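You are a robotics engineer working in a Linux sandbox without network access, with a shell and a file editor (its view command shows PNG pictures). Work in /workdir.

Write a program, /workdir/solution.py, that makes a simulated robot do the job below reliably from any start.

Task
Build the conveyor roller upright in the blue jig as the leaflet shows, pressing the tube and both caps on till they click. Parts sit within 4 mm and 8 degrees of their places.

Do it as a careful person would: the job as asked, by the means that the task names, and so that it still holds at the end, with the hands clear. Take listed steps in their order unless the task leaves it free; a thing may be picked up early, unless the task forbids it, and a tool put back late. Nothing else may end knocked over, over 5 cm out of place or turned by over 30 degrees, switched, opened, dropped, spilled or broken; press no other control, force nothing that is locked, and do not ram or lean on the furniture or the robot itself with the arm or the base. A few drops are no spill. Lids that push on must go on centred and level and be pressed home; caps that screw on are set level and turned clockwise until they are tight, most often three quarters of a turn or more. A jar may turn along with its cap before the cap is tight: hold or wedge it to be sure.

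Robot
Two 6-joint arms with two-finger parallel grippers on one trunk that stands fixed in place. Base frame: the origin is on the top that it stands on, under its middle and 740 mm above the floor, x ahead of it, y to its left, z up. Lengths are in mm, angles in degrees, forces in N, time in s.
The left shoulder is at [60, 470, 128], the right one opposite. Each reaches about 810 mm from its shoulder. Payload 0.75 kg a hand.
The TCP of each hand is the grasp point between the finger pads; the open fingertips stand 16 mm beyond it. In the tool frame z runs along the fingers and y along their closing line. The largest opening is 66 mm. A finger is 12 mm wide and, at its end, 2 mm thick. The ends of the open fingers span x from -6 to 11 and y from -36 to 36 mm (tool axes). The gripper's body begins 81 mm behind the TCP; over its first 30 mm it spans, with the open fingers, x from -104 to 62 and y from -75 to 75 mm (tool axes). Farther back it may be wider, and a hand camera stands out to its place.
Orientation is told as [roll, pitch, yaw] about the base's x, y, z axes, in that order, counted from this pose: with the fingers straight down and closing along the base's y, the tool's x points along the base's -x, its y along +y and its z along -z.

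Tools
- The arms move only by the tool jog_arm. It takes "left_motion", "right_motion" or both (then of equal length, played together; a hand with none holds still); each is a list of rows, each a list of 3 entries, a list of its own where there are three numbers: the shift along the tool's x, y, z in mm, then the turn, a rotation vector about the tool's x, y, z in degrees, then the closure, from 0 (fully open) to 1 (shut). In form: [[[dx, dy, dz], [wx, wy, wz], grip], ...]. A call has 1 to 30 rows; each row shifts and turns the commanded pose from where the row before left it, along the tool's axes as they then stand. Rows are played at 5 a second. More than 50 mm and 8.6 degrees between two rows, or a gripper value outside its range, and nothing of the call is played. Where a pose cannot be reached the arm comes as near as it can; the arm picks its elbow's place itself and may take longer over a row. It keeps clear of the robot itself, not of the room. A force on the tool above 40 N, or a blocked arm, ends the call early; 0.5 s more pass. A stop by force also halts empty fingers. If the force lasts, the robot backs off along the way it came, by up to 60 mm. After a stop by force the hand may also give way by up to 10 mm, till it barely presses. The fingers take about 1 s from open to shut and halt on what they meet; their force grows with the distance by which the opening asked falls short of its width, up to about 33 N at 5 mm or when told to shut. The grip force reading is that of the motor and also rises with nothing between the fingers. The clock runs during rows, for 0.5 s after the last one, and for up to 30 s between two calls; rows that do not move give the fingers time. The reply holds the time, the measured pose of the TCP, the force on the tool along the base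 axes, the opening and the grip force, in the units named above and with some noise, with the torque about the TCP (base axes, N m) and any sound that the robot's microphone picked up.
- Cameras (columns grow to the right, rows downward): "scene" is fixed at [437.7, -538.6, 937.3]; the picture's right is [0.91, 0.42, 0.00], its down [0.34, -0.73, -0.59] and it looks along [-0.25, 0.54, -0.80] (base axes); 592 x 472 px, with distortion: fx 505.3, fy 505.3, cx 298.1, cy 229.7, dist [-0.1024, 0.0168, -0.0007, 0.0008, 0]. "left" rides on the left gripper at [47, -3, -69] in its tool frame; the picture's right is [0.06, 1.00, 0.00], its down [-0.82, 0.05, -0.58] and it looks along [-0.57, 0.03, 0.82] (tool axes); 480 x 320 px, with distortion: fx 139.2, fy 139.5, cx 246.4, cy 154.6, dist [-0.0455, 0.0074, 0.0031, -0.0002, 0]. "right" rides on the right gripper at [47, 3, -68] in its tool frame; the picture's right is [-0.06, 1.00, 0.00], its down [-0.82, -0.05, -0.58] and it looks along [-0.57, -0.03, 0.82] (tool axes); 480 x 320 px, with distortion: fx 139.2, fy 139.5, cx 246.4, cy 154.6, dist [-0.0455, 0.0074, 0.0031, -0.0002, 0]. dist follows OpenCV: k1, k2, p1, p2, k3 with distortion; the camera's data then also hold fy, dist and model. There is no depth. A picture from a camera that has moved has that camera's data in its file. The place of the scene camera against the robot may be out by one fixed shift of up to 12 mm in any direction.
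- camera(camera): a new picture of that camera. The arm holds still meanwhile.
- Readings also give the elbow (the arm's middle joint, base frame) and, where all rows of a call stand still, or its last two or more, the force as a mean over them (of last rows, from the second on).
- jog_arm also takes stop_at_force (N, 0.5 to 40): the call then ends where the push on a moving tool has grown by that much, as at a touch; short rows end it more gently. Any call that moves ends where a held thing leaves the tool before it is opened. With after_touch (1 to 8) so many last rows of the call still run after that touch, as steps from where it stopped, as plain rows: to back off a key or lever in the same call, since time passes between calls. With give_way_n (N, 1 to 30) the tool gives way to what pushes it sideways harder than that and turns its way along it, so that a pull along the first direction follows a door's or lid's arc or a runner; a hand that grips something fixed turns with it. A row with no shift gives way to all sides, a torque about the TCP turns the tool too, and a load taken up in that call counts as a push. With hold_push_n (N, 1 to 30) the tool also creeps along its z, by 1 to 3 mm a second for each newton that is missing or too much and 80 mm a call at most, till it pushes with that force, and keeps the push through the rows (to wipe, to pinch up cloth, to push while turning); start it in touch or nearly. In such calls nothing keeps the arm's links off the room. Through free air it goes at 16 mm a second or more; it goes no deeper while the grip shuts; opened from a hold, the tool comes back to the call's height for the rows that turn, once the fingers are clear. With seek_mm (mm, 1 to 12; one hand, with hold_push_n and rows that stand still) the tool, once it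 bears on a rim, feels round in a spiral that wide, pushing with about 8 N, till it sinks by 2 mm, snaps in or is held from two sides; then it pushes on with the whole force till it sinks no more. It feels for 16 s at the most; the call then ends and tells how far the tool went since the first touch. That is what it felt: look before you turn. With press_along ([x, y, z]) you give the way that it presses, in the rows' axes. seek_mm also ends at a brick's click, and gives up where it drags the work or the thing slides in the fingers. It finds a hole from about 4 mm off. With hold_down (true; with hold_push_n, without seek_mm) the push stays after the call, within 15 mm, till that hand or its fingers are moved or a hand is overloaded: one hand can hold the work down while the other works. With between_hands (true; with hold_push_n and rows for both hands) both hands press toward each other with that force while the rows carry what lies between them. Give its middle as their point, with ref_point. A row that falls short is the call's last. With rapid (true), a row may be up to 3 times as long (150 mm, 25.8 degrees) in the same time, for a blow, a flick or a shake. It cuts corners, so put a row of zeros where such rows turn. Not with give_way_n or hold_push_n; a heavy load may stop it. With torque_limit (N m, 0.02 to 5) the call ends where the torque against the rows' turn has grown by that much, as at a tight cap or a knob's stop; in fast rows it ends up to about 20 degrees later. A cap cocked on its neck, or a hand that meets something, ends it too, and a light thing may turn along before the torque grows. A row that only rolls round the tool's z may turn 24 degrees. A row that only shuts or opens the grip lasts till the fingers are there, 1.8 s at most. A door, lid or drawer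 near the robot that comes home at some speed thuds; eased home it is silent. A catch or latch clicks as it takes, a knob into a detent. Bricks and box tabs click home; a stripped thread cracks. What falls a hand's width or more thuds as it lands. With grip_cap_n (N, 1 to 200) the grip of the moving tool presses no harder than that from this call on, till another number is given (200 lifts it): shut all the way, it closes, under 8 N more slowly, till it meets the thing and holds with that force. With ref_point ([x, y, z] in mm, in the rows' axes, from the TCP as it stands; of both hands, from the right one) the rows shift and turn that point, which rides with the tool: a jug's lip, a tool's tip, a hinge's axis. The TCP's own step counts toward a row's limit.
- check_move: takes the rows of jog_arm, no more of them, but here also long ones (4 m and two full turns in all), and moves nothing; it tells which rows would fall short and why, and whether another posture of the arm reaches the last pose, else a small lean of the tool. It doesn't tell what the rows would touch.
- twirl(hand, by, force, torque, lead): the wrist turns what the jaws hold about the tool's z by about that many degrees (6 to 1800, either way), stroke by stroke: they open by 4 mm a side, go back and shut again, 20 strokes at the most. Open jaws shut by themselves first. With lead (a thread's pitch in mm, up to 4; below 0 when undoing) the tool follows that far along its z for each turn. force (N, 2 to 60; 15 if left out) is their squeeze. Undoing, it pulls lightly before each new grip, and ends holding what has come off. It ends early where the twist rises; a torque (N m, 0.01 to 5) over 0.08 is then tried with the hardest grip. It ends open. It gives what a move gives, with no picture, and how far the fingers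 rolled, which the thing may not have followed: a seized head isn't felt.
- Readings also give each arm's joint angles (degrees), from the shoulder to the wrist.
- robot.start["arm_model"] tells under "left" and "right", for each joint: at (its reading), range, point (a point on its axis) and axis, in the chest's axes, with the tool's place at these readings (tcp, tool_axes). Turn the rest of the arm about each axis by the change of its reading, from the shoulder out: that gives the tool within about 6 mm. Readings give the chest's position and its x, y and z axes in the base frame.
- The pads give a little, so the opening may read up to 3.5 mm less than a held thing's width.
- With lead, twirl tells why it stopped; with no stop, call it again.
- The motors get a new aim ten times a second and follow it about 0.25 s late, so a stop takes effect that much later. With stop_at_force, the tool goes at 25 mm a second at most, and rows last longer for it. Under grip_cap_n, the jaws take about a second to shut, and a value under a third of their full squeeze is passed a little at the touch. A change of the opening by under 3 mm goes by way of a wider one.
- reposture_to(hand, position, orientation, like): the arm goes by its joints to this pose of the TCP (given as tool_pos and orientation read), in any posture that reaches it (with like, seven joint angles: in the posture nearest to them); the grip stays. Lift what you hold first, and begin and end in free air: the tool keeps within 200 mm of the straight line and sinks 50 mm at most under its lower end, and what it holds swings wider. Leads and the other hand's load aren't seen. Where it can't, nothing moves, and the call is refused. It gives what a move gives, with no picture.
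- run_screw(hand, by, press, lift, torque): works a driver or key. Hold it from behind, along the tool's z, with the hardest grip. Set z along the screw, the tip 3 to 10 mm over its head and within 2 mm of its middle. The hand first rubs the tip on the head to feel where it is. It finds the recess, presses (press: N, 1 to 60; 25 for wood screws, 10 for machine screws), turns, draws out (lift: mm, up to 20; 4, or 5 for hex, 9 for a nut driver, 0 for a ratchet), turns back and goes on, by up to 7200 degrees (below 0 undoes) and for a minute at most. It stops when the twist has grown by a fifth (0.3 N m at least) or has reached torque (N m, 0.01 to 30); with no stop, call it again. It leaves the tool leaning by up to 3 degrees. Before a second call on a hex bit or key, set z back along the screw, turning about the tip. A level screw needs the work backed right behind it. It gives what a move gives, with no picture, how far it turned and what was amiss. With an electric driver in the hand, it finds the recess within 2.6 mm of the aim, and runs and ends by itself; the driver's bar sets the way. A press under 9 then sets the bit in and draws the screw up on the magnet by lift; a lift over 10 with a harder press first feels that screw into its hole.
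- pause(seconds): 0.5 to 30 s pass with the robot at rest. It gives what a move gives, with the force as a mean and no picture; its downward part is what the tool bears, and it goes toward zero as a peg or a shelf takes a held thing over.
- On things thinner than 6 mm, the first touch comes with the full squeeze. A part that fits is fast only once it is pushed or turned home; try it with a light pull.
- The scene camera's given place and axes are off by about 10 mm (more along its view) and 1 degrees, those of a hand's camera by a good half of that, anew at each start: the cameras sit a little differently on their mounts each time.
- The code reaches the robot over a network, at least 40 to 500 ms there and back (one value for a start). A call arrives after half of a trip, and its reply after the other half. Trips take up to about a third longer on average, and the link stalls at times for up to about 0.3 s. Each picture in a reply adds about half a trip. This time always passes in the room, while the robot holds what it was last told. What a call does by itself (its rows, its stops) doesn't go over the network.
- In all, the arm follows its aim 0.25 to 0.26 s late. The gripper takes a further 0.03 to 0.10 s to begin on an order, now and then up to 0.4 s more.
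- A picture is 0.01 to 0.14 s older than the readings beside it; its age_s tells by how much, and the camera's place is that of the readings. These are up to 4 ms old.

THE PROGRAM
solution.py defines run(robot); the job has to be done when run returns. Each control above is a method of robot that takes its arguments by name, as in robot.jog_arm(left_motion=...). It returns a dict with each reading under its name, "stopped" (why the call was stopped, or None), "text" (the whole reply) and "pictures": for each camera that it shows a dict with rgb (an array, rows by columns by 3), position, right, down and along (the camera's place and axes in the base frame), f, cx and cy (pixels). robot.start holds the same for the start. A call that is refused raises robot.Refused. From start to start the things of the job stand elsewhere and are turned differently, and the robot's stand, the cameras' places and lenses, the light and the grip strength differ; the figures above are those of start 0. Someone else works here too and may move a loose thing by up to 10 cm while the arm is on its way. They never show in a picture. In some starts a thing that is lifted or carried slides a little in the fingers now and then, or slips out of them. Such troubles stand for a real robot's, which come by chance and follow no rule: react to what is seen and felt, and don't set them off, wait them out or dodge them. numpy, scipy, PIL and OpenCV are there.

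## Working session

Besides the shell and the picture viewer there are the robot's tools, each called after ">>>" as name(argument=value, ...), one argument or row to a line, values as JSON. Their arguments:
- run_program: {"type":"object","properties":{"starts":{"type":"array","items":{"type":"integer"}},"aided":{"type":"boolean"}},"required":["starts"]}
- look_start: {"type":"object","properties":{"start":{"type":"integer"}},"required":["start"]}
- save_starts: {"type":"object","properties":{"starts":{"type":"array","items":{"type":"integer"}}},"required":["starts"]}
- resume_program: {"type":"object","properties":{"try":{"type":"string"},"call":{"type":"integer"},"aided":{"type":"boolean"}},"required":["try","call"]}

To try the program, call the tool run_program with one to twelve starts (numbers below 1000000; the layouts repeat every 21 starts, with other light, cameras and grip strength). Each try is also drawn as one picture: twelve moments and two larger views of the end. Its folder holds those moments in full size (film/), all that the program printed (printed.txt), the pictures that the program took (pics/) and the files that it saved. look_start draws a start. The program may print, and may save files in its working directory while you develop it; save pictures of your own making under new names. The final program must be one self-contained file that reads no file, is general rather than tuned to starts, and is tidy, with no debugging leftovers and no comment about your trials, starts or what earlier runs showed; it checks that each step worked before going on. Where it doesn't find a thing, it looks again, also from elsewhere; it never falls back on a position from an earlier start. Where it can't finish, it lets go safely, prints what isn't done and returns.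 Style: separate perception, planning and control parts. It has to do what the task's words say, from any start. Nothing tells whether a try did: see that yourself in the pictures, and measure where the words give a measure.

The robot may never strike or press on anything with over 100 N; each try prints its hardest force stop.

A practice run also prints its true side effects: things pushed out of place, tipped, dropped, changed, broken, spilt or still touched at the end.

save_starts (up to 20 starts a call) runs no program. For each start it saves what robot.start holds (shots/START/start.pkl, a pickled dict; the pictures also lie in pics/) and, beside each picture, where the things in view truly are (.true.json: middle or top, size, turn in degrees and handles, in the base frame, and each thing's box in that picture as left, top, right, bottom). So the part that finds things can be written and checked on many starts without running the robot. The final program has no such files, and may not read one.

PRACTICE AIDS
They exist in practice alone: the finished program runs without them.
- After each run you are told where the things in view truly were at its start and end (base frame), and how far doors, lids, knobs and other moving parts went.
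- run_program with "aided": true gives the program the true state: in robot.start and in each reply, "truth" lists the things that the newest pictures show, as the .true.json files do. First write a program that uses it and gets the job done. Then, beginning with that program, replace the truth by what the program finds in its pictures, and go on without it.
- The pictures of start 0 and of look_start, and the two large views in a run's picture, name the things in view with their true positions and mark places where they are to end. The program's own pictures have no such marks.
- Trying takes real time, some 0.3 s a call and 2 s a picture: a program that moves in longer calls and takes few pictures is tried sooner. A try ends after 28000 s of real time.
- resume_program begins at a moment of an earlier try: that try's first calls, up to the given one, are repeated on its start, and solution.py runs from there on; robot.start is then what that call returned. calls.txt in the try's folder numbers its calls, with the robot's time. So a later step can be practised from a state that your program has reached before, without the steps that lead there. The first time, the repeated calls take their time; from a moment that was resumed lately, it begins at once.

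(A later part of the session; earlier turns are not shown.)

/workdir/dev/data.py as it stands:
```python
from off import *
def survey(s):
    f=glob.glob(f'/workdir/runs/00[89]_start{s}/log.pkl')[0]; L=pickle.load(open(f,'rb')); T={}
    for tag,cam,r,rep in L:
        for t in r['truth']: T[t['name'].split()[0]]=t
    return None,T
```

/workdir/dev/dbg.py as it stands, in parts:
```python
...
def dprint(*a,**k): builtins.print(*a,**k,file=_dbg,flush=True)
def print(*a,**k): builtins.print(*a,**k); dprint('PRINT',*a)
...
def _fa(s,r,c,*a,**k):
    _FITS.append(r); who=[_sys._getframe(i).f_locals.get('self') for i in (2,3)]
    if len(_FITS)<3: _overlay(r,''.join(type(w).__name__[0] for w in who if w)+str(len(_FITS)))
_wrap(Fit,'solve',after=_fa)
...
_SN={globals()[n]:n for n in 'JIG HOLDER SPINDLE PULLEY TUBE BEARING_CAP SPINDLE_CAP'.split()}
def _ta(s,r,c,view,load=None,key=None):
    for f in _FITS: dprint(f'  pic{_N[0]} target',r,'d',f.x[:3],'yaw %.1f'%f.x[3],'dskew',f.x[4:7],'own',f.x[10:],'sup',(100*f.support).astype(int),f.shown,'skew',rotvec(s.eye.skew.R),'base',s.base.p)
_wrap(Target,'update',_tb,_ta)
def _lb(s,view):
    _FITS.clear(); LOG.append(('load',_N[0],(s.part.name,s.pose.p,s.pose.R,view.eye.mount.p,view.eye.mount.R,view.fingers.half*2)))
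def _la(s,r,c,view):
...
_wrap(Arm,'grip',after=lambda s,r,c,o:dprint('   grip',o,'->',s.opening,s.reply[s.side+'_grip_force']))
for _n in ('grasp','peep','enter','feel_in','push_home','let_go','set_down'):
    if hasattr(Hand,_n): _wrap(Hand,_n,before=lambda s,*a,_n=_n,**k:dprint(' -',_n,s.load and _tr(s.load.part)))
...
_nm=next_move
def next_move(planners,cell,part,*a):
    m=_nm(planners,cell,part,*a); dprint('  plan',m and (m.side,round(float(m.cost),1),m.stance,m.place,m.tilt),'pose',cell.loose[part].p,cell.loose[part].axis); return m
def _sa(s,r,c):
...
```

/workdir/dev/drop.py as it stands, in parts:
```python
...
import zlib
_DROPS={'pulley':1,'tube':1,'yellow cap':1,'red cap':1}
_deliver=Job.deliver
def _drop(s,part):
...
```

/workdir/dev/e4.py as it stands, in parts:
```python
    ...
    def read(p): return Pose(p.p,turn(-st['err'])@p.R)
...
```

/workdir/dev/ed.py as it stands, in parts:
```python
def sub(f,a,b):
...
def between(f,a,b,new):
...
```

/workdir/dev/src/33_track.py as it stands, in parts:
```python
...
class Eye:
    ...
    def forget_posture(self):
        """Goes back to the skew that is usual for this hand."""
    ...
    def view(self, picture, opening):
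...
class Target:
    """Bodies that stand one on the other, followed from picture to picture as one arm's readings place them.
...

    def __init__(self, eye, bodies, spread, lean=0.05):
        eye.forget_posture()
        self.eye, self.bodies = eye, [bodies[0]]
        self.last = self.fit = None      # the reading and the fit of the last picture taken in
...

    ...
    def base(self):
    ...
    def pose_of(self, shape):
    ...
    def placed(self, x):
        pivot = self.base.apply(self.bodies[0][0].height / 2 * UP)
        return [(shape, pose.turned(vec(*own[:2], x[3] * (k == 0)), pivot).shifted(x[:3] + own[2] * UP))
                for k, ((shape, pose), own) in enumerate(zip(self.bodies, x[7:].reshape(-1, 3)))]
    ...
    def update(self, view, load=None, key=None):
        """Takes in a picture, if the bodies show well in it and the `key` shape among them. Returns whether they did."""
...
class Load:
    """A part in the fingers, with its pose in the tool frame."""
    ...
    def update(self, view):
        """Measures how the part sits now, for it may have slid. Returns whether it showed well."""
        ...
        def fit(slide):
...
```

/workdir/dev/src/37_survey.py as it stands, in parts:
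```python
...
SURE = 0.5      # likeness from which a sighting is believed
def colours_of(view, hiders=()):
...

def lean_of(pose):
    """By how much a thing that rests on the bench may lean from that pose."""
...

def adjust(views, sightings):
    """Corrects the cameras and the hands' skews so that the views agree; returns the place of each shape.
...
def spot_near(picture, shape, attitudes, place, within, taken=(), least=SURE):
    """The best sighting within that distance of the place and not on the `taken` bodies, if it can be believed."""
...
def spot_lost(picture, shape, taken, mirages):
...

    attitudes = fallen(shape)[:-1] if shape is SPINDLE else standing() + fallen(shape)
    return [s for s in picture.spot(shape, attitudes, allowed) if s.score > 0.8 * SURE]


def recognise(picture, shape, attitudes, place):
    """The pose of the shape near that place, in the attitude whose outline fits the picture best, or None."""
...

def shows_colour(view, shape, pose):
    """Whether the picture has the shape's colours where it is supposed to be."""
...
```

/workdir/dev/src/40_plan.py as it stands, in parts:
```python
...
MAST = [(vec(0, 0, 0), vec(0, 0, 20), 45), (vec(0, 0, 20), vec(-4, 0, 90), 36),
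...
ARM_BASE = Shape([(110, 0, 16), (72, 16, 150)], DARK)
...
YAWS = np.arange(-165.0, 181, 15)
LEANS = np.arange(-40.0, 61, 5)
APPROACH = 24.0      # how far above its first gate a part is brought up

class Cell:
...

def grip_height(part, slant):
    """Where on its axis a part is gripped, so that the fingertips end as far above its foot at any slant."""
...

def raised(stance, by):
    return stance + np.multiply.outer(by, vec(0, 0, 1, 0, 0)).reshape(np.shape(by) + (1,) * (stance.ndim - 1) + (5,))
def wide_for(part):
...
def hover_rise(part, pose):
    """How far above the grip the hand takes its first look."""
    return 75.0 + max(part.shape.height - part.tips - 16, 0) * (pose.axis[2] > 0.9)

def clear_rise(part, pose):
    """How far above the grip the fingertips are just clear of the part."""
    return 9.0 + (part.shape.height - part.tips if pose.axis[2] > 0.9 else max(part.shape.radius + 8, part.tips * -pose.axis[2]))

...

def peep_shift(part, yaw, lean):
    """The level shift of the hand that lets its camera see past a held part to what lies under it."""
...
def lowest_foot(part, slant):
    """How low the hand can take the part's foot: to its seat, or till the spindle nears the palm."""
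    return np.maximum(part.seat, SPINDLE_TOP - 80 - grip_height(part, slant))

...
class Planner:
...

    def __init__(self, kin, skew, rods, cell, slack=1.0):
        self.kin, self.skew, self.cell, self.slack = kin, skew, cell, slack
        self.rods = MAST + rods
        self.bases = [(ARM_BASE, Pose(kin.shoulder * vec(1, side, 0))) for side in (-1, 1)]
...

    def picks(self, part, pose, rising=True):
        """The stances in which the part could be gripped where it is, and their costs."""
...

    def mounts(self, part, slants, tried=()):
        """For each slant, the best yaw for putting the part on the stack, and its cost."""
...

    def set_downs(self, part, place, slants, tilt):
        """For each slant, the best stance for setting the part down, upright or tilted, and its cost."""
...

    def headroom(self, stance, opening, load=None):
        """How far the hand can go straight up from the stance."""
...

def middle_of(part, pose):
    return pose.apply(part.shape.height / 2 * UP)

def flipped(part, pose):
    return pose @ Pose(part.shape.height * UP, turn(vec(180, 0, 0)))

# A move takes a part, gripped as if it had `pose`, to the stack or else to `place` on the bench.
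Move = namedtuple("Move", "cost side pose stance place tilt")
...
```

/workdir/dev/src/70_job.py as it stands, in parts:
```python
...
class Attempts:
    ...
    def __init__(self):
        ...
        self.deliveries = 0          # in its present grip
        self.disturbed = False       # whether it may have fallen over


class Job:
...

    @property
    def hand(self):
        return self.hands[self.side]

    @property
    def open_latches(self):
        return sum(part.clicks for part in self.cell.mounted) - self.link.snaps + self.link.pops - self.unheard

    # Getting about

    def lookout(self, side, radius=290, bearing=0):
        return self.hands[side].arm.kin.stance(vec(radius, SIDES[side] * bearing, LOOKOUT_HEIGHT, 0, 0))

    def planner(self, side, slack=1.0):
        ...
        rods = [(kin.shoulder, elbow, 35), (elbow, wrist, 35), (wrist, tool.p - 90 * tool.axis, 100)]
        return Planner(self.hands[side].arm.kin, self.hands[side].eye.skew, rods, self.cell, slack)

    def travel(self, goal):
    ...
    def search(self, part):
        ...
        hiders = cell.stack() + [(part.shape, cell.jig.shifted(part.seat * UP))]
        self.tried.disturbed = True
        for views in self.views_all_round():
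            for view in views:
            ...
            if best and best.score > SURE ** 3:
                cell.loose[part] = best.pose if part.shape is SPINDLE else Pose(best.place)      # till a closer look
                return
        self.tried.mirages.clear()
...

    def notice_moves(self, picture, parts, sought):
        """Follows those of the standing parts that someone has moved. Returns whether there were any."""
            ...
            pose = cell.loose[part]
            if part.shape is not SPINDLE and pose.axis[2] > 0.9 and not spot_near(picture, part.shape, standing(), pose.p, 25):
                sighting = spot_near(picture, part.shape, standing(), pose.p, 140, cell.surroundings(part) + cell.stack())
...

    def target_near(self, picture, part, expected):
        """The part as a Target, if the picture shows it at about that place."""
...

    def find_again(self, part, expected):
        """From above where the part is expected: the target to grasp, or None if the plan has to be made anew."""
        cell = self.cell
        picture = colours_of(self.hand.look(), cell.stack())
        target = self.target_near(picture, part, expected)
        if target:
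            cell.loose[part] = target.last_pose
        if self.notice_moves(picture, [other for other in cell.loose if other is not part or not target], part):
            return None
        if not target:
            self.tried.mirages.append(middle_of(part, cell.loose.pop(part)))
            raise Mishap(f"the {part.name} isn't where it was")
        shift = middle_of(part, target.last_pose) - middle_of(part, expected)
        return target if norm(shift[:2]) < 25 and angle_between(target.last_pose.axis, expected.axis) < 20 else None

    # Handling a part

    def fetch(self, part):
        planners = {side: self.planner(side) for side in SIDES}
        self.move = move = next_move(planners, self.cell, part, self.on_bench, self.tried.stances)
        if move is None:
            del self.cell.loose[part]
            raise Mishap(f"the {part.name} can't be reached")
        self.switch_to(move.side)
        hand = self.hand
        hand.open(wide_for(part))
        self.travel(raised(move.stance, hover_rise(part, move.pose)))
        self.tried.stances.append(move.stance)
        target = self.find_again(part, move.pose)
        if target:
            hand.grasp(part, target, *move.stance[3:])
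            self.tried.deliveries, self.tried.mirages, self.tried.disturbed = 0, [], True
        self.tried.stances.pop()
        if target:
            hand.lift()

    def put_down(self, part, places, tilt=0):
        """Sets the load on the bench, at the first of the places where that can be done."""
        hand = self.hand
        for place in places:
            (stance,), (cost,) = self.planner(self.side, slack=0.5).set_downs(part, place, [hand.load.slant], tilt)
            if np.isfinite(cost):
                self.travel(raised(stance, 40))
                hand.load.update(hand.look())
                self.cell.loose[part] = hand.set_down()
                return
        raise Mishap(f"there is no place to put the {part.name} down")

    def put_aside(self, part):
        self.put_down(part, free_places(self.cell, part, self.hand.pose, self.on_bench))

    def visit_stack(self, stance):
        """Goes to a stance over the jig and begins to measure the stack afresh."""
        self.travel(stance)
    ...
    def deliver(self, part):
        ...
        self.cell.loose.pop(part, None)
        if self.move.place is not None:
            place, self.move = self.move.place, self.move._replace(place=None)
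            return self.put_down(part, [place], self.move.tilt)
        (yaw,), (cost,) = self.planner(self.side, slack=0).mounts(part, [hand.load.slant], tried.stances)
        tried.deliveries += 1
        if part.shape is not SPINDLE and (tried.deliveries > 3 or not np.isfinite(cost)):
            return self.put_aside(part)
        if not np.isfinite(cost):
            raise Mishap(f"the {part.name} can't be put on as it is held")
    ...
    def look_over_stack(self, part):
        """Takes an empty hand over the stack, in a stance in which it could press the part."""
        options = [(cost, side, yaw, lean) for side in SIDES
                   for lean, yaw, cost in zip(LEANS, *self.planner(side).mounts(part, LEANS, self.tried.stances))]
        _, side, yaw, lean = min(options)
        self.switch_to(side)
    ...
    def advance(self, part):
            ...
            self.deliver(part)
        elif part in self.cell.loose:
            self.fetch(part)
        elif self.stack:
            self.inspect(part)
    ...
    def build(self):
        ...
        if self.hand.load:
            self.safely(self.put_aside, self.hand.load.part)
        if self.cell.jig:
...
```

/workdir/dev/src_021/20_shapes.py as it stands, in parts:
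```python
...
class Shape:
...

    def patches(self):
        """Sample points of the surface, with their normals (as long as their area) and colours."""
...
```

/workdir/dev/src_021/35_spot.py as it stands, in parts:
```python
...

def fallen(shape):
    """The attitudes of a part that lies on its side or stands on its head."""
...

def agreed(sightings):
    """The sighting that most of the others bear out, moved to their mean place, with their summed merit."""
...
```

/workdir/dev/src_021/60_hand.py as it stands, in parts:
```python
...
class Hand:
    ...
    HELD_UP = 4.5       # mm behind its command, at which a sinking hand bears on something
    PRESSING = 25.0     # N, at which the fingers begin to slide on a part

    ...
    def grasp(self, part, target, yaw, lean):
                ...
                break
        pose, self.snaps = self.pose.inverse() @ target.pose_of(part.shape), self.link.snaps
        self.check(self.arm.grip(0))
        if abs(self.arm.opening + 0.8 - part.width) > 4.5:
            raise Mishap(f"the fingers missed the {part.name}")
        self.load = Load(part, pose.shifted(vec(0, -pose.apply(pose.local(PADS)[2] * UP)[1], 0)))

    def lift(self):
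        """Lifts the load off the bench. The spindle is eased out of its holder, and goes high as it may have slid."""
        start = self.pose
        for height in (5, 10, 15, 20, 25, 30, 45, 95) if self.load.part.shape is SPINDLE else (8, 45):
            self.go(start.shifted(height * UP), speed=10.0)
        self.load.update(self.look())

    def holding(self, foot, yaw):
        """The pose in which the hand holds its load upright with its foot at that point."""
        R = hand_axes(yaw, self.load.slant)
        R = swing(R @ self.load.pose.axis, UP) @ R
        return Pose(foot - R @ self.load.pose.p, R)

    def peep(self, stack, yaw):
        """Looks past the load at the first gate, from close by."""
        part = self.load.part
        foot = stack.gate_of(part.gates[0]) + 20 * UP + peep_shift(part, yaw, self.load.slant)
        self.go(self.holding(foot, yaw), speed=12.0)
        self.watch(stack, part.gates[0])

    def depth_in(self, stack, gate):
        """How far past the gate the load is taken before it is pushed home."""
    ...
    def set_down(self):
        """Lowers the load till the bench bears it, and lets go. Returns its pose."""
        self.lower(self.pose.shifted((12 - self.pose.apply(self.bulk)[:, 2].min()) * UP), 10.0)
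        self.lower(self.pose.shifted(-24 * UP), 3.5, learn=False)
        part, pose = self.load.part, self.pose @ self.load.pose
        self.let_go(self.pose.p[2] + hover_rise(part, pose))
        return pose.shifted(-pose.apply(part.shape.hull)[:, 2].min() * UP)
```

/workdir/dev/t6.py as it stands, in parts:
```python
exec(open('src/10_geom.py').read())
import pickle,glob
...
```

```bash
cd /workdir/dev; python - <<'E'
from ed import *
# ---------------- geometry / shapes
sub('src/10_geom.py','''    @property
    def axis(self):
        return self.R[..., 2]
''','''    @property
    def axis(self):
        return self.R[..., 2]

    @property
    def stands(self):
        return self.axis[2] > 0.9

    @property
    def lies(self):
        return abs(self.axis[2]) <= 0.9
''')
sub('src/20_shapes.py','''    def patches(self):''','''    def middle(self, pose):
        return pose.apply(self.height / 2 * UP)

    def bottom(self, pose):
        return pose.apply(self.hull)[:, 2].min()

    def flipped(self, pose):
        return pose @ Pose(self.height * UP, turn(vec(180, 0, 0)))

    def resting(self, R):
        """Its pose when it rests on the bench with those axes, its middle over the origin."""
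        pose = Pose(R=R)
        return pose.shifted(-vec(*self.middle(pose)[:2], self.bottom(pose)))

    def patches(self):''')
sub('src/33_track.py','''        pivot = self.base.apply(self.bodies[0][0].height / 2 * UP)
''','''        pivot = self.bodies[0][0].middle(self.base)
''')
sub('src/33_track.py','''    def __init__(self, eye, bodies, spread, lean=0.05):
        eye.forget_posture()
''','''    def __init__(self, eye, bodies, spread):
        eye.forget_posture()
        lean = 5.0 if bodies[0][1].lies else 0.05
''')
between('src/35_spot.py','def fallen(shape):','def agreed(','''def lying(shape, step=15):
    return [shape.resting(swivel(yaw, 90)) for yaw in range(0, 360, step)]


def possible_attitudes(shape):
    """The ways in which a part that has fallen may have come to rest."""
    if shape is SPINDLE:
        return lying(shape, 5)[:36]
    return standing() + (lying(shape)[:12] if shape is TUBE else lying(shape) + [shape.flipped(Pose())])


''')
between('src/37_survey.py','def lean_of(pose):','def adjust(views','')
sub('src/37_survey.py','''    attitudes = fallen(shape)[:-1] if shape is SPINDLE else standing() + fallen(shape)
    return [s for s in picture.spot(shape, attitudes, allowed) if s.score > 0.8 * SURE]
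''','''    return [s for s in picture.spot(shape, possible_attitudes(shape), allowed) if s.score > 0.8 * SURE]
''')
between('src/37_survey.py','def recognise(','def shows_colour','''def recognise(pictures, shape, place):
    """The pose of a part near that place, in the attitude whose outline fits one hand's pictures best, or None."""
    best, pose = 0, None
    for attitude in possible_attitudes(shape):
        sighting = spot_near(pictures[0], shape, [attitude], place, 45, least=0.6 * SURE)
        if sighting:
            target = Target(copy(pictures[0].view.eye), [(shape, sighting.pose)], 4)
            fits = [target.fit for picture in pictures if target.update(picture.view)]
            merit = sum(fit.merit for fit in fits)
            if merit > best and max(fit.share for fit in fits) > 0.52:
                best, pose = merit, target.base
    return pose


''')
# ---------------- planning
between('src/40_plan.py','def grip_height(part, slant):','def raised(','''def tip_depth(lean):
    """How far the fingertips reach below the pads."""
    lean = np.radians(np.minimum(abs(lean), 60))
    return 7 * np.cos(lean) + 5 * np.sin(lean)


def gripping(part, pose, yaw, lean, along=None):
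    """The stance(s) in which the part is gripped when it has that pose, so far `along` its axis.

    Unless told, a part that stands is gripped for mounting, and one that has fallen is gripped for turning it over.
    """
    yaw, lean = np.broadcast_arrays(yaw, lean)
    if along is None:
        along = part.tips + tip_depth(lean) if pose.stands else HANGING if part.shape is SPINDLE else part.shape.height / 2
    pads = pose.p + (along + 0 * lean)[..., None] * pose.axis
    pads[..., 2] = np.maximum(pads[..., 2], part.shape.bottom(pose) + tip_depth(lean) + 1.5)
    return np.concatenate([pads - hand_axes(yaw, lean) @ PADS, yaw[..., None], lean[..., None]], -1)


''')
sub('src/40_plan.py','* (pose.axis[2] > 0.9)','* pose.stands')
between('src/40_plan.py','''    return 9.0 + (part.shape.height - part.tips if''','def peep_shift','''    shape = part.shape
    return 9.0 + (shape.height - part.tips if pose.stands else shape.middle(pose)[2] - shape.bottom(pose) + 8)


def yaw_for(pose, yaw):
    """The yaw nearest to the given one at which the fingers close across a part with that pose."""
    return yaw + wrap(2 * (azimuth(pose.axis) - yaw)) / 2 if pose.lies else yaw


''')
sub('src/40_plan.py','SPINDLE_TOP - 80 - grip_height(part, slant))','SPINDLE_TOP - 80 - part.tips - tip_depth(slant))')
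sub('src/40_plan.py','''LEANS = np.arange(-40.0, 61, 5)
''','''SLANTS = np.arange(-180.0, 180, 5)
MOUNTABLE = (SLANTS >= -40) & (SLANTS <= 60)
HANGING = 170.0      # where a fallen spindle is gripped, so that it swings upright as it is lifted
DETOUR = 6.0         # the cost of putting a part down and gripping it again
''')
between('src/40_plan.py','    def picks(self','    def mounts(self','''    def holds(self, part, pose, slants=SLANTS, along=None, tried=()):
        """For each slant, the best stance for taking the part up or putting it down in that pose, and its cost."""
        yaws = azimuth(pose.axis) + vec(0, 180) if pose.lies else YAWS
        leans = wrap(slants[:, None] - slant_of(UP if part.shape is SPINDLE else pose.axis, hand_axes(yaws, 0)))
        stances, costs = gripping(part, pose, yaws, leans, along), np.full(leans.shape, np.inf)
        usable = (leans > -52) & (leans < 62)
        if usable.any():
            rises = vec(0, 0.3, 1, 2.6 if part.shape is SPINDLE and pose.lies else 0.6) * hover_rise(part, pose)
            costs[usable] = self.cost(raised(stances[usable], rises), wide_for(part),
                                      self.cell.surroundings(part) + self.cell.stack(), [(part.shape, pose)])
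        costs += repetition(stances, tried)
        return stances[np.arange(len(slants)), costs.argmin(1)], costs.min(1)

    def viewpoints(self, part, place, tried=()):
        """Two stances for a close look at a part near that place, from above and from further back, and their cost."""
        yaw, lean = (a.ravel() for a in np.meshgrid(YAWS, np.arange(-10.0, 31, 10)))
        height = 75 + np.clip(part.shape.height, 45, 100)
        stances = np.array([np.c_[place + height * UP - (back + 2 * lean[:, None]) * swivel(yaw, 0)[..., 0], yaw, lean]
                            for back in (0, 50)])
        costs = self.cost(stances, MAX_OPENING, self.cell.surroundings(part) + self.cell.stack()) + repetition(stances[0], tried)
        return stances[:, costs.argmin()], costs.min()

''')
between('src/40_plan.py','    def set_downs(self','    def headroom(','')
between('src/40_plan.py','def flipped(part, pose):',None,'''# A move takes a part, gripped as if it had `pose`, either `direct` to the stack or to a rest on the bench.
Move = namedtuple("Move", "cost side pose stance direct")
# A rest is a pose on the bench, with the costs of holding the part there (by side and slant) and of going on from there.
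Rest = namedtuple("Rest", "pose holds onward")


def free_places(cell, part, near, on_bench):
    """Some roomy places on the bench, well apart, for setting the part down."""
    places = level_grid(200, 360, 20) + vec(220, 0, 0)
    bases = [(ARM_BASE, Pose([60, side * 470, 0])) for side in (-1, 1)]
    room = np.minimum(*(gap_to(places + z * UP, cell.surroundings(part) + cell.stack() + bases, MAST) for z in (5, 100)))
    merit = np.minimum(room, 90) - 0.1 * np.linalg.norm(places - cell.jig.p, axis=1) - 0.1 * np.linalg.norm(places - near, axis=1)
    merit[(room < max(part.shape.radius, part.shape.height / 2) + 22) | ~on_bench(places)] = -np.inf
    while np.isfinite(merit.max()):
        place = places[merit.argmax()]
        merit[np.linalg.norm(places - place, axis=1) < 70] = -np.inf
        yield place


def mount_costs(planners, part):
    """By side and slant, the cost of putting the part on the stack."""
    costs = np.full((len(planners), len(SLANTS)), np.inf)
    costs[:, MOUNTABLE] = [planner.mounts(part, SLANTS[MOUNTABLE])[1] for planner in planners]
    return costs


def rest_costs(rests):
    """By side and slant, the cost of going on by way of the best of the rests."""
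    return np.min([rest.holds + rest.onward for rest in rests], 0) if rests else np.inf


def rests_for(planners, part, near, on_bench):
    """The rests for a part: standing, from where it goes to the stack, and lying, from where it is stood up."""
    def rests(attitudes, onward):
        for pose in (attitude.shifted(place) for place in places for attitude in attitudes):
            holds = np.array([planner.holds(part, pose)[1] for planner in planners])
            yield Rest(pose, holds, DETOUR + min((holds + onward).min(), 500))

    places = list(islice(free_places(planners[0].cell, part, near, on_bench), 7))
    upright = list(rests(standing(), mount_costs(planners, part)))
    return upright + list(rests(lying(part.shape, 30), rest_costs(upright)))


def next_move(planners, part, on_bench, tried=()):
    """The next move for a loose part: straight to the stack if that goes well, else by way of the bench."""
    def moves(onward, direct):
        for held in (pose, part.shape.flipped(pose)) if part.reversible and pose.lies else (pose,):
            stances, costs = zip(*(planner.holds(part, held, tried=tried) for planner in planners))
            costs = np.array(costs) + onward
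            side, slant = np.unravel_index(costs.argmin(), costs.shape)
            yield Move(costs[side, slant], planners[side].side, held, stances[side][slant], direct)

    pose = planners[0].cell.loose[part]
    options = list(moves(mount_costs(planners, part) if pose.stands or part.shape is SPINDLE else np.inf, True))
    if options[0].cost > 10 and part.shape is not SPINDLE:
        options += moves(rest_costs(rests_for(planners, part, pose.p, on_bench)), False)
    best = min(options, key=lambda move: move.cost)
    return best if np.isfinite(best.cost) else None
''')
between('src/40_plan.py','def middle_of(part','# A move takes','')
sub('src/40_plan.py','''    def __init__(self, kin, skew, rods, cell, slack=1.0):
        self.kin, self.skew, self.cell, self.slack = kin, skew, cell, slack
''','''    def __init__(self, side, kin, skew, rods, cell, slack=1.0):
        self.side, self.kin, self.skew, self.cell, self.slack = side, kin, skew, cell, slack
''')
# ---------------- hand
sub('src/60_hand.py','''        pose, self.snaps = self.pose.inverse() @ target.pose_of(part.shape), self.link.snaps
        self.check(self.arm.grip(0))
        if abs(self.arm.opening + 0.8 - part.width) > 4.5:
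''','''        pose, self.snaps = self.pose.inverse() @ target.pose_of(part.shape), self.link.snaps
        self.check(self.arm.grip(0))
        widest = part.width if target.pose_of(part.shape).stands else 2 * part.shape.radius
        if not part.width - 5.3 < self.arm.opening < widest + 3.7:
''')
sub('src/60_hand.py','''        self.lower(self.pose.shifted((12 - self.pose.apply(self.bulk)[:, 2].min()) * UP), 10.0)
''','''        part = self.load.part
        self.lower(self.pose.shifted((12 - part.shape.bottom(self.pose @ self.load.pose)) * UP), 10.0)
''')
sub('src/60_hand.py','''        part, pose = self.load.part, self.pose @ self.load.pose
        self.let_go(self.pose.p[2] + hover_rise(part, pose))
        return pose.shifted(-pose.apply(part.shape.hull)[:, 2].min() * UP)
''','''        pose = self.pose @ self.load.pose
        self.let_go(self.pose.p[2] + hover_rise(part, pose))
        return pose.shifted(-part.shape.bottom(pose) * UP)
''')
# ---------------- job
sub('src/70_job.py','''        self.disturbed = False       # whether it may have fallen over
''','''        self.disturbed = False       # whether it may have fallen over since it was last seen closely
''')
sub('src/70_job.py','''        return Planner(self.hands[side].arm.kin, self.hands[side].eye.skew, rods, self.cell, slack)
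''','''        return Planner(side, self.hands[side].arm.kin, self.hands[side].eye.skew, rods, self.cell, slack)

    @property
    def planners(self):
        return [self.planner(side) for side in SIDES]
''')
sub('src/70_job.py','''        self.tried.disturbed = True
        for views in''','''        for views in''')
sub('src/70_job.py','''                cell.loose[part] = best.pose if part.shape is SPINDLE else Pose(best.place)      # till a closer look
''','''                cell.loose[part], self.tried.disturbed = best.pose, True
''')
sub('src/70_job.py','''    def notice_moves(self, picture, parts, sought):''','''    def examine(self, part):
        """Takes two close looks at a part that may have fallen over, to see how it rests."""
        cell, tried, pictures = self.cell, self.tried, []
        place = part.shape.middle(cell.loose[part]) * vec(1, 1, 0)
        options = {planner.side: planner.viewpoints(part, place, tried.stances) for planner in self.planners}
        side = min(options, key=lambda side: options[side][1])
        stances, cost = options[side]
        tried.stances.append(stances[0])
        if np.isfinite(cost):
            self.switch_to(side)
            self.hand.open(MAX_OPENING)
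            for stance in stances:
                self.travel(stance)
                pictures.append(colours_of(self.hand.look(), cell.stack()))
        pose = pictures and recognise(pictures, part.shape, place)
        if not pose:
            self.lose(part)
        tried.stances.pop()
        cell.loose[part], tried.disturbed = pose, False

    def lose(self, part):
        self.tried.mirages.append(part.shape.middle(self.cell.loose.pop(part)))
        raise Mishap(f"the {part.name} isn't where it seemed to be")

    def notice_moves(self, picture, parts, sought):''')
sub('src/70_job.py','''part.shape is not SPINDLE and pose.axis[2] > 0.9 and not''','''part.shape is not SPINDLE and pose.stands and not''')
between('src/70_job.py','    def target_near(self','    # Handling a part','''    def find_again(self, part, expected):
        """From above where the part is expected: the target to grasp, or None if things have been moved."""
        cell, middle = self.cell, part.shape.middle(expected)
        picture = colours_of(self.hand.look(), cell.stack())
        if part.shape is SPINDLE and expected.stands:
            sighting = spot_near(picture, HOLDER, standing(range(0, 180, 10)), middle, 30)
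            holder = sighting.pose if sighting else cell.holder
            bodies = [(HOLDER, holder), (SPINDLE, holder.shifted(HOLDER_FLOOR * UP))]
        else:
            sighting = spot_near(picture, part.shape, [part.shape.resting(expected.R)], middle, 30)
            bodies = [(part.shape, sighting.pose if sighting else expected)]
        target = Target(self.hand.eye, bodies, 4 if sighting else 8)
        found = target.update(picture.view, key=part.shape)
        if found:
            cell.loose[part] = target.last_pose
        if self.notice_moves(picture, [other for other in cell.loose if other is not part or not found], part):
            return None
        if not found:
            del cell.loose[part]
            raise Mishap(f"the {part.name} isn't where it was")
        return target

''')
between('src/70_job.py','    def fetch(self, part):','    def visit_stack(','''    def fetch(self, part):
        tried = self.tried
        self.move = move = next_move(self.planners, part, self.on_bench, tried.stances)
        if move is None:
            del self.cell.loose[part]
            raise Mishap(f"the {part.name} can't be reached")
        self.switch_to(move.side)
        hand = self.hand
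        hand.open(wide_for(part))
        tried.stances.append(move.stance)
        self.travel(raised(move.stance, hover_rise(part, move.pose)))
        target = self.find_again(part, move.pose)
        if target:
            hand.grasp(part, target, *move.stance[3:])
        tried.stances.pop()
        if hand.load:
            tried.deliveries, tried.mirages = 0, []
            hand.lift()

    def put_down(self, part):
        """Sets the load on the bench, so that it can best be taken on from there."""
        hand, options = self.hand, []
        planner, slants, along = self.planner(self.side, slack=0.5), vec(hand.load.slant), hand.load.pose.local(PADS)[2]
        for rest in rests_for(self.planners, part, hand.pose.p, self.on_bench):
            (stance,), (cost,) = planner.holds(part, rest.pose, slants, along, self.tried.stances)
            options.append((cost + rest.onward, stance))
        cost, stance = min(options, key=lambda option: option[0], default=(np.inf, None))
        if not np.isfinite(cost):
            raise Mishap(f"there is no place to put the {part.name} down")
        self.tried.stances.append(stance)
        self.travel(raised(stance, 40))
        hand.load.update(hand.look())
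        self.cell.loose[part], self.tried.disturbed = hand.set_down(), True
        self.tried.stances.pop()

''')
sub('src/70_job.py','''        if self.move.place is not None:
            place, self.move = self.move.place, self.move._replace(place=None)
            return self.put_down(part, [place], self.move.tilt)
''','''        if not self.move.direct:
            return self.put_down(part)
''')
sub('src/70_job.py','''            return self.put_aside(part)
''','''            return self.put_down(part)
''')
sub('src/70_job.py','self.safely(self.put_aside,','self.safely(self.put_down,')
sub('src/70_job.py','''        options = [(cost, side, yaw, lean) for side in SIDES
                   for lean, yaw, cost in zip(LEANS, *self.planner(side).mounts(part, LEANS, self.tried.stances))]
''','''        leans = SLANTS[MOUNTABLE]
        options = [(cost, planner.side, yaw, lean) for planner in self.planners
                   for lean, yaw, cost in zip(leans, *planner.mounts(part, leans, self.tried.stances))]
''')
sub('src/70_job.py','''        elif part in self.cell.loose:
            self.fetch(part)
''','''        elif part in self.cell.loose and self.tried.disturbed:
            self.examine(part)
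        elif part in self.cell.loose:
            self.fetch(part)
''')
sub('dbg.py','''def next_move(planners,cell,part,*a):
    m=_nm(planners,cell,part,*a); dprint('  plan',m and (m.side,round(float(m.cost),1),m.stance,m.place,m.tilt),''','''def next_move(planners,part,*a):
    cell=planners[0].cell; m=_nm(planners,part,*a); dprint('  plan',m and (m.side,round(float(m.cost),1),m.stance,m.direct),''')
sub('dbg.py','''def _ta(s,r,c,view,load=None,key=None):
''','''def _ta(s,r,c,view,load=None,key=None):
    if any(f.name=='recognise' for f in traceback.extract_stack()):
        if r and s.fit.share>.5: dprint(f'      hyp pic{_N[0]} merit {s.fit.merit:.0f} share {s.fit.share:.2f}',s.bodies[0][0].middle(s.base),s.base.axis)
        return
''')
sub('dbg.py','''    if len(_FITS)<3: _overlay''','''    if len(_FITS)<3 and not any(f.name=='recognise' for f in traceback.extract_stack()): _overlay''')
E
grep -n "grip_height\|LEANS\|fallen(\|lean_of\|middle_of" src/*.py; ./mk.sh dbg.py drop.py; cat t13.py | head -40
```

```text
2194 ../solution.py
from data import *
LAY=pickle.load(open('layouts.pkl','rb'))
NAMES=dict(zip(PARTS,('steel','black','roller','yellow','red')))
st=pickle.load(open('/workdir/shots/0/start.pkl','rb'))
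KIN={s:Kinematics(st['arm_model'][s],vec(0,0,128)) for s in('left','right')}
def rods(side):
    k=KIN[side]; e,w,t=k.links(k.joints(pose_of(k.stance(vec(290,0,330,0,0))))); return [(k.shoulder,e,35),(e,w,35),(w,t.p-90*t.axis,100)]
def cell_of(s):
    _,T=survey(s); c=Cell(); c.jig=Pose(*LAY[s]['jig']); t=T['leaflet']; c.leaflet=Pose([*t['centre'][:2],0],turn(t['yaw']*UP))
    c.holder=Pose([*T['steel']['centre'][:2],0],LAY[s]['steel'][1])
    for p,n in NAMES.items(): c.loose[p]=Pose([*T[n]['centre'][:2],T[n]['foot_top_z'][0]])
    return c
if __name__=='__main__':
  for s in map(int,sys.argv[1:]) if sys.argv[1:] else range(21):
    c=cell_of(s); PL={a:Planner(KIN[a],Pose(),rods(b),c) for a,b in(('left','right'),('right','left'))}; o=f'{s:2d}'; t0=time.time()
    at={a:KIN[a].stance(vec(290,0,330,0,0)) for a in KIN}
    for part in PARTS:
        for k in range(3):
            m=next_move(PL,c,part,lambda p:p[:,0]<300)
            if m is None: o+=' | NONE'; break
            P=PL[m.side]; pol=P.kin.polar(m.stance); sl=m.stance[4]
            r1=P.route(at[m.side],raised(m.stance,hover_rise(part,m.pose)),66,c.surroundings()+c.stack())
            H=pose_of(m.stance).inverse()@m.pose; load=H.apply(part.shape.hull[::2])
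            if m.place is None:
                y,cost=P.mounts(part,[sl]); g=gripping(part,c.jig.shifted((part.entry+26)*UP),y[0],sl); g[:3]+=peep_shift(part,y[0],sl); ex=f'>{P.kin.polar(g)[3]:.0f}'
            else: g=raised(P.set_downs(part,m.place,[sl],0)[0][0],40); ex=f'>RELAY{m.place[:2]}'
            r2=P.route(raised(m.stance,45),g,part.width,c.surroundings(part)+c.stack(),load); at[m.side]=g
            f=lambda r,op,b,l=None:'NOROUTE' if r is None else f"{min([99]+[P.assess(x,op,b,load=l)[1].min() for x in r]):.0f}"
            o+=f" | {m.side[0]} {pol[3]:.0f}/{sl:.0f}{ex} c{m.cost:.0f} g{f(r1,66,c.surroundings()+c.stack())},{f(r2,part.width,c.surroundings(part)+c.stack(),load)}"
            if m.place is None: break
            c.loose[part]=Pose(m.place)
        del c.loose[part]; c.mounted.append(part)
    print(o,f'{time.time()-t0:.0f}s')
```

```bash
cd /workdir/dev; cat > t22.py <<'E'
from t13 import *
rng=np.random.default_rng(0)
onb=lambda p:(p[:,0]<430)&(p[:,0]>-50)
for s in map(int,sys.argv[2:]):
    c=cell_of(s); PL=[Planner(a,KIN[a],Pose(),rods(b),c) for a,b in(('left','right'),('right','left'))]
    for part in PARTS:
        home=c.loose[part]
        for trial in range(int(sys.argv[1])):
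            if trial:
                for _ in range(100):
                    place=c.jig.p+rng.random()*(home.p-c.jig.p)*vec(1,1,0)+np.r_[rng.normal(0,40,2),0]
                    if gap_to(place[None]+10*UP,c.surroundings(part)+c.stack(),MAST)[0]>max(30,part.shape.height/2): break
                at=possible_attitudes(part.shape); at=at[-1] if trial==1 else at[rng.integers(len(at))]
                c.loose[part]=at.shifted(place)
            o=f'{s} {part.name} {c.loose[part].p.round()} {c.loose[part].axis}'; t0=time.time()
            for k in range(5):
                m=next_move(PL,part,onb)
                if m is None: o+=' NONE'; break
                P=next(p for p in PL if p.side==m.side); pol=P.kin.polar(m.stance)
                o+=f' | {m.side[0]} c{m.cost:.0f} {pol[3]:.0f}/{pol[4]:.0f}'
                if m.direct: break
                H=pose_of(m.stance).inverse()@m.pose; load=Load(part,H); del c.loose[part]
                opts=[]
                for r in rests_for(PL,part,m.stance[:3],onb):
                    (st_,),(cost,)=P.holds(part,r.pose,vec(load.slant),H.local(PADS)[2]); opts.append((cost+r.onward,st_,r))
                cost,st_,r=min(opts,key=lambda o:o[0]); pol=P.kin.polar(st_); got=pose_of(st_)@H
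                o+=f' -> c{cost:.0f} {pol[3]:.0f}/{pol[4]:.0f} {"stand" if got.stands else "lie"}@{got.p[:2].round()} dz{part.shape.bottom(got):.0f}'
                c.loose[part]=r.pose
            print(o,f'{time.time()-t0:.0f}s',flush=True)
        c.loose.pop(part,None); c.mounted.append(part)
E
timeout 550 python t22.py 3 12 3 10
```

```text
12 spindle [488. 445.   6.] [0. 0. 1.] | l c0 3/0 1s
12 spindle [450. 383.   6.] [-1.    0.09  0.  ] | l c0 13/0 0s
12 spindle [273. 341.   6.] [0.5  0.87 0.  ] | l c1 56/0 0s
12 pulley [495. 346.   0.] [0. 0. 1.] | l c0 16/0 1s
12 pulley [519. 345.  46.] [ 0. -0. -1.] | l c70 15/50 -> c59 -8/-40 lie@[360. 348.] dz0 | l c36 -9/50 -> c23 5/-40 stand@[360. 360.] dz-0 | l c0 5/0 25s
12 pulley [372. 287.  46.] [ 0. -0. -1.] | l c71 59/-40 -> c50 -9/50 lie@[320. 372.] dz-0 | l c30 -8/-35 -> c25 -19/55 stand@[400. 300.] dz-0 | l c0 -3/0 22s
12 tube [170. -54.   0.] [0. 0. 1.] | l c1 3/10 1s
12 tube [213.  77.  25.] [-0.97  0.26  0.  ] | l c35 59/0 -> c34 11/0 lie@[155. 163.] dz0 | l c28 11/-30 -> c20 12/60 stand@[200.  40.] dz-0 | l c0 -3/0 21s
12 tube [246.   7.  25.] [-0.97  0.26  0.  ] | l c35 58/0 -> c35 -12/0 lie@[140. 130.] dz0 | l c28 -11/-30 -> c19 15/60 stand@[180.  40.] dz-0 | l c0 -1/0 23s
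12 yellow cap [104. 212.   0.] [0. 0. 1.] | l c0 5/0 1s
12 yellow cap [ 97. 277.  28.] [ 0. -0. -1.] | l c70 -25/-40 -> c49 13/50 lie@[153. 152.] dz1 | l c32 13/-40 -> c23 -14/50 stand@[160.  60.] dz-0 | l c0 1/0 22s
12 yellow cap [ 64. 227.  25.] [ 0.97 -0.26  0.  ] | l c39 70/0 -> c38 -5/0 lie@[ 80. 234.] dz0 | l c32 -4/-40 -> c23 -11/50 stand@[140.  60.] dz-0 | l c0 4/0 21s
12 red cap [295. 171.   0.] [0. 0. 1.] | l c0 7/0 1s
12 red cap [300. 151.  20.] [ 0. -0. -1.] | l c101 54/50 -> c75 18/-40 lie@[145.  71.] dz0 | l c46 19/50 -> c29 0/-40 stand@[ 60. 240.] dz0 | l c0 0/0 22s
12 red cap [289. 145.  10.] [-0.5  -0.87  0.  ] | l c50 -63/-40 -> c27 12/50 stand@[200.  40.] dz-0 | l c0 -3/0 10s
3 spindle [ 304. -276.    6.] [0. 0. 1.] | r c0 6/0 1s
3 spindle [ 379. -135.    6.] [-1.    0.09  0.  ] | r c1 -54/5 0s
3 spindle [ 253. -236.    6.] [0.26 0.97 0.  ] | r c0 16/0 0s
3 pulley [ 155. -160.    0.] [0. 0. 1.] | r c2 32/10 1s
3 pulley [ 143. -152.   46.] [ 0. -0. -1.] | r c71 15/50 -> c59 -32/-40 lie@[ 240. -148.] dz0 | r c36 -33/50 -> c24 2/-40 stand@[ 180. -280.] dz-0 | r c1 2/10 22s
3 pulley [ 191. -117.   25.] [-0.26  0.97  0.  ] | r c53 34/20 -> c38 2/20 lie@[ 169. -300.] dz-0 | r c31 2/-35 -> c26 14/55 stand@[300. -40.] dz-0 | r c1 -1/10 21s
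3 tube [  37. -134.    0.] [0. 0. 1.] | r c3 -4/20 1s
3 tube [  63. -148.   25.] [-0.97  0.26  0.  ] | r c38 67/5 -> c37 -3/5 lie@[ 215. -163.] dz-0 | r c31 -3/-30 -> c22 -16/60 stand@[300. -40.] dz-0 | r c3 -1/20 21s
3 tube [  36. -191.   25.] [0.26 0.97 0.  ] | r c37 -17/5 -> c37 -3/5 lie@[ 215. -163.] dz0 | r c31 -3/-30 -> c22 -16/60 stand@[300. -40.] dz-0 | r c3 -1/20 23s
3 yellow cap [232.  77.   0.] [0. 0. 1.] | r c1 2/10 1s
3 yellow cap [309. 112.  28.] [ 0. -0. -1.] | l c72 -34/-35 -> c58 26/55 lie@[248. 187.] dz0 | l c35 25/-40 -> c24 -13/50 stand@[280.  60.] dz-0 | r c1 -7/10 25s
3 yellow cap [234.  78.  25.] [ 0.97 -0.26  0.  ] | l c36 49/-40 -> c24 16/50 stand@[300.  40.] dz-0 | r c1 -5/10 13s
3 red cap [ 402. -149.    0.] [0. 0. 1.] | r c0 2/5 1s
3 red cap [ 414. -130.   20.] [ 0. -0. -1.] | r c99 16/50 -> c78 -31/-40 lie@[ 249. -135.] dz0 | r c48 -32/50 -> c29 -1/-40 stand@[ 240. -140.] dz0 | r c0 -1/5 26s
3 red cap [ 205. -114.   10.] [-0.26  0.97  0.  ] | r c61 36/30 -> c56 -33/30 lie@[ 231. -125.] dz0 | r c46 -32/-35 -> c64 -3/-35 lie@[ 235. -129.] dz-0 | r c45 -3/-40 -> c27 -14/50 stand@[300. -80.] dz-0 | r c0 2/5 35s
10 spindle [  20. -260.    6.] [0. 0. 1.] | r c2 4/10 1s
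10 spindle [ 161. -262.    6.] [-1.    0.09  0.  ] | r c3 -75/10 0s
10 spindle [  58. -204.    6.] [-0.77  0.64  0.  ] | r c5 46/10 0s
10 pulley [ 198. -160.    0.] [0. 0. 1.] | r c6 -6/20 1s
10 pulley [126. -94.  46.] [ 0. -0. -1.] | r c66 -20/-40 -> c48 20/50 lie@[ 200. -103.] dz0 | r c31 19/-30 -> c35 10/60 stand@[300.  40.] dz-0 | l c1 1/5 22s
10 pulley [108. -92.   0.] [0. 0. 1.] | l c1 -5/10 1s
10 tube [198. 203.   0.] [0. 0. 1.] | l c2 3/15 1s
10 tube [212. 208.  25.] [-0.97  0.26  0.  ] | l c39 51/-30 -> c21 -19/60 stand@[220.   0.] dz-0 | l c2 -4/15 11s
10 tube [200. 169.  25.] [-0.97  0.26  0.  ] | l c33 56/-30 -> c21 -18/60 stand@[220. -20.] dz-0 | l c2 -3/15 13s
10 yellow cap [218. 284.   0.] [0. 0. 1.] | l c0 5/5 1s
10 yellow cap [165. 207.  28.] [ 0. -0. -1.] | l c69 -7/-35 -> c57 23/55 lie@[268. 187.] dz1 | l c33 22/-40 -> c23 -12/50 stand@[260.  80.] dz-0 | l c0 3/5 24s
10 yellow cap [ 62. 176.  25.] [-0.97 -0.26  0.  ] | l c40 -72/0 -> c38 2/0 lie@[173. 252.] dz0 | l c32 2/-40 -> c24 19/50 stand@[220. 140.] dz0 | l c0 4/5 21s
10 red cap [ 100. -139.    0.] [0. 0. 1.] | r c3 7/20 1s
10 red cap [  77. -161.   20.] [ 0. -0. -1.] | r c98 -41/-40 -> c73 -14/50 lie@[ 155. -129.] dz0 | r c45 -14/-35 -> c64 -3/-35 lie@[ 215. -169.] dz-0 | r c45 -3/-35 -> c64 -3/-35 lie@[ 215. -169.] dz-0 | r c45 -3/-35 -> c64 -3/-35 lie@[ 215. -169.] dz-0 | r c45 -3/-35 -> c64 -3/-35 lie@[ 215. -169.] dz-0 53s
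10 red cap [ 70. -51.  10.] [-0.87  0.5   0.  ] NONE 5s
```

```bash
cd /workdir/dev; python - <<'E'
from ed import *
sub('src/40_plan.py','''    def rests(attitudes, onward):
        for pose in (attitude.shifted(place) for place in places for attitude in attitudes):
            holds = np.array([planner.holds(part, pose)[1] for planner in planners])
            yield Rest(pose, holds, DETOUR + min((holds + onward).min(), 500))
''','''    def holds(pose, along=None):
        return np.array([planner.holds(part, pose, along=along)[1] for planner in planners])

    def rests(attitudes, onward):
        for pose in (attitude.shifted(place) for place in places for attitude in attitudes):
            yield Rest(pose, holds(pose, part.shape.height / 2), DETOUR + min((holds(pose) + onward).min(), 500))
''')
sub('src/70_job.py','''    @property
    def planners(self):
        return [self.planner(side) for side in SIDES]
''','''    def planners(self, slack=1.0):
        return [self.planner(side, slack) for side in SIDES]
''')
s=open('src/70_job.py').read().replace('in self.planners}','in self.planners()}').replace('rests_for(self.planners,','rests_for(self.planners(),').replace('in self.planners\n','in self.planners()\n')
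open('src/70_job.py','w').write(s)
sub('src/70_job.py','''        self.move = move = next_move(self.planners, part, self.on_bench, tried.stances)
''','''        moves = (next_move(self.planners(slack), part, self.on_bench, tried.stances) for slack in (1.0, 0.2))
        self.move = move = next(filter(None, moves), None)
''')
between('src/60_hand.py','    def lift(self):','    def holding(','''    def lift(self):
        """Lifts the load off the bench. The spindle is eased out of its holder, and goes high as it may have slid."""
        start, spindle = self.pose, self.load.part.shape is SPINDLE
        if spindle and (start @ self.load.pose).lies:
            self.swing_up()
        else:
            for height in (5, 10, 15, 20, 25, 30, 45, 95) if spindle else (8, 45):
                self.go(start.shifted(height * UP), speed=10.0)
        self.load.update(self.look())

    def swing_up(self):
        """Lifts a lying spindle by one end, in a grip so light that it swings upright."""
        try:
            self.check(self.arm.play([], rest=5, grip_cap_n=self.LIGHT))
            self.go(self.pose.shifted((HANGING + 45) * UP), speed=10.0)
            self.check(self.arm.play([], rest=5))
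        finally:
            self.arm.play([], rest=5, grip_cap_n=200)
        self.load.pose = self.load.pose.turned(rotvec(swing(self.load.pose.axis, self.pose.R[2])), PADS)

''')
sub('src/60_hand.py','''    PRESSING = 25.0 ''','''    LIGHT = 3.0         # N of grip, in which the spindle swings but doesn't slide
    PRESSING = 25.0 ''')
sub('dbg.py',"'let_go','set_down')","'let_go','set_down','swing_up')")
sub('drop.py',"_DROPS={'pulley':1,'tube':1,'yellow cap':1,'red cap':1}\n","")
E
cat > d_sp.py <<'E'

_DROPS={'spindle':1}
_mount=Job.mount
def _m(s,part):
    if part.shape is SPINDLE: _mount(s,part)
Job.mount=_m
E
cat > d_all.py <<'E'

_DROPS={'pulley':1,'tube':1,'yellow cap':1,'red cap':1}
E
./mk.sh dbg.py drop.py d_sp.py
```

```text
2215 ../solution.py
```

>>> run_program(
  starts=[1,3,10],
  aided=true,
)

```text
start 1: the program ran to its end; ended at 431 s after 227 calls; force stops 0; side effects: none; picture: runs/023_start1/film.png
truly, at the start (base frame, mm): steel spindle middle [488.0, 375.0, 104.0], turned -135.0 degrees; black drive pulley middle [244.0, 333.0, 23.0], turned -147.0 degrees; roller tube middle [89.0, 80.0, 50.0], turned -128.0 degrees; yellow bearing cap middle [182.0, -23.0, 14.0], turned 94.0 degrees; red spindle cap middle [404.0, 279.0, 10.0], turned -70.0 degrees
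truly, at the end (base frame, mm): steel spindle middle [237.0, 202.0, 110.0], turned -25.0 degrees; black drive pulley middle [244.0, 333.0, 23.0], turned -147.0 degrees; roller tube middle [89.0, 80.0, 50.0], turned -128.0 degrees; yellow bearing cap middle [182.0, -23.0, 14.0], turned 94.0 degrees; red spindle cap middle [404.0, 279.0, 10.0], turned -70.0 degrees
Trying again: dropped on purpose.
Trying again: the fingers can't get down to the spindle.
Trying again: the camera doesn't show what was expected.
Trying again: the fingers can't get down to the spindle.
Trying again: the camera doesn't show what was expected.
Trying again: the fingers missed the spindle.
Trying again: the fingers can't get down to the spindle.
Trying again: the fingers can't get down to the spindle.
The roller is built.

start 3: the program ran to its end; ended at 608 s after 404 calls; force stops 0; side effects: none; picture: runs/023_start3/film.png
truly, at the start (base frame, mm): steel spindle middle [304.0, -276.0, 104.0], turned 135.0 degrees; black drive pulley middle [155.0, -160.0, 23.0], turned -156.0 degrees; roller tube middle [37.0, -134.0, 50.0], turned -92.0 degrees; yellow bearing cap middle [232.0, 77.0, 14.0], turned -42.0 degrees; red spindle cap middle [402.0, -149.0, 10.0], turned -14.0 degrees
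truly, at the end (base frame, mm): steel spindle middle [131.0, -25.0, 110.0], turned 116.0 degrees; black drive pulley middle [155.0, -160.0, 23.0], turned -156.0 degrees; roller tube middle [37.0, -134.0, 50.0], turned -92.0 degrees; yellow bearing cap middle [232.0, 77.0, 14.0], turned -42.0 degrees; red spindle cap middle [402.0, -149.0, 10.0], turned -14.0 degrees
Trying again: dropped on purpose.
Trying again: the fingers missed the spindle.
Trying again: the fingers missed the spindle.
Trying again: the fingers missed the spindle.
Trying again: the fingers missed the spindle.
Trying again: the camera doesn't show what was expected.
Trying again: the fingers missed the spindle.
Trying again: the fingers missed the spindle.
Trying again: the fingers missed the spindle.
Trying again: the fingers can't get down to the spindle.
Trying again: the fingers missed the spindle.
Trying again: the fingers missed the spindle.
Trying again: the fingers missed the spindle.
Trying again: the fingers missed the spindle.
Trying again: the fingers can't get down to the spindle.
Trying again: the fingers missed the spindle.
The roller is built.

start 10: the program ran to its end; ended at 125 s after 80 calls; force stops 0; side effects: none; picture: runs/023_start10/film.png
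truly, at the start (base frame, mm): steel spindle middle [20.0, -260.0, 104.0], turned 90.0 degrees; black drive pulley middle [198.0, -160.0, 23.0], turned 55.0 degrees; roller tube middle [198.0, 203.0, 50.0], turned -84.0 degrees; yellow bearing cap middle [218.0, 284.0, 14.0], turned -94.0 degrees; red spindle cap middle [100.0, -139.0, 10.0], turned 59.0 degrees
truly, at the end (base frame, mm): steel spindle middle [75.0, 40.0, 110.0], turned 77.0 degrees; black drive pulley middle [198.0, -160.0, 23.0], turned 55.0 degrees; roller tube middle [198.0, 203.0, 50.0], turned -84.0 degrees; yellow bearing cap middle [218.0, 284.0, 14.0], turned -94.0 degrees; red spindle cap middle [100.0, -139.0, 10.0], turned 59.0 degrees
Trying again: there is no clear way.
The roller is built.
```

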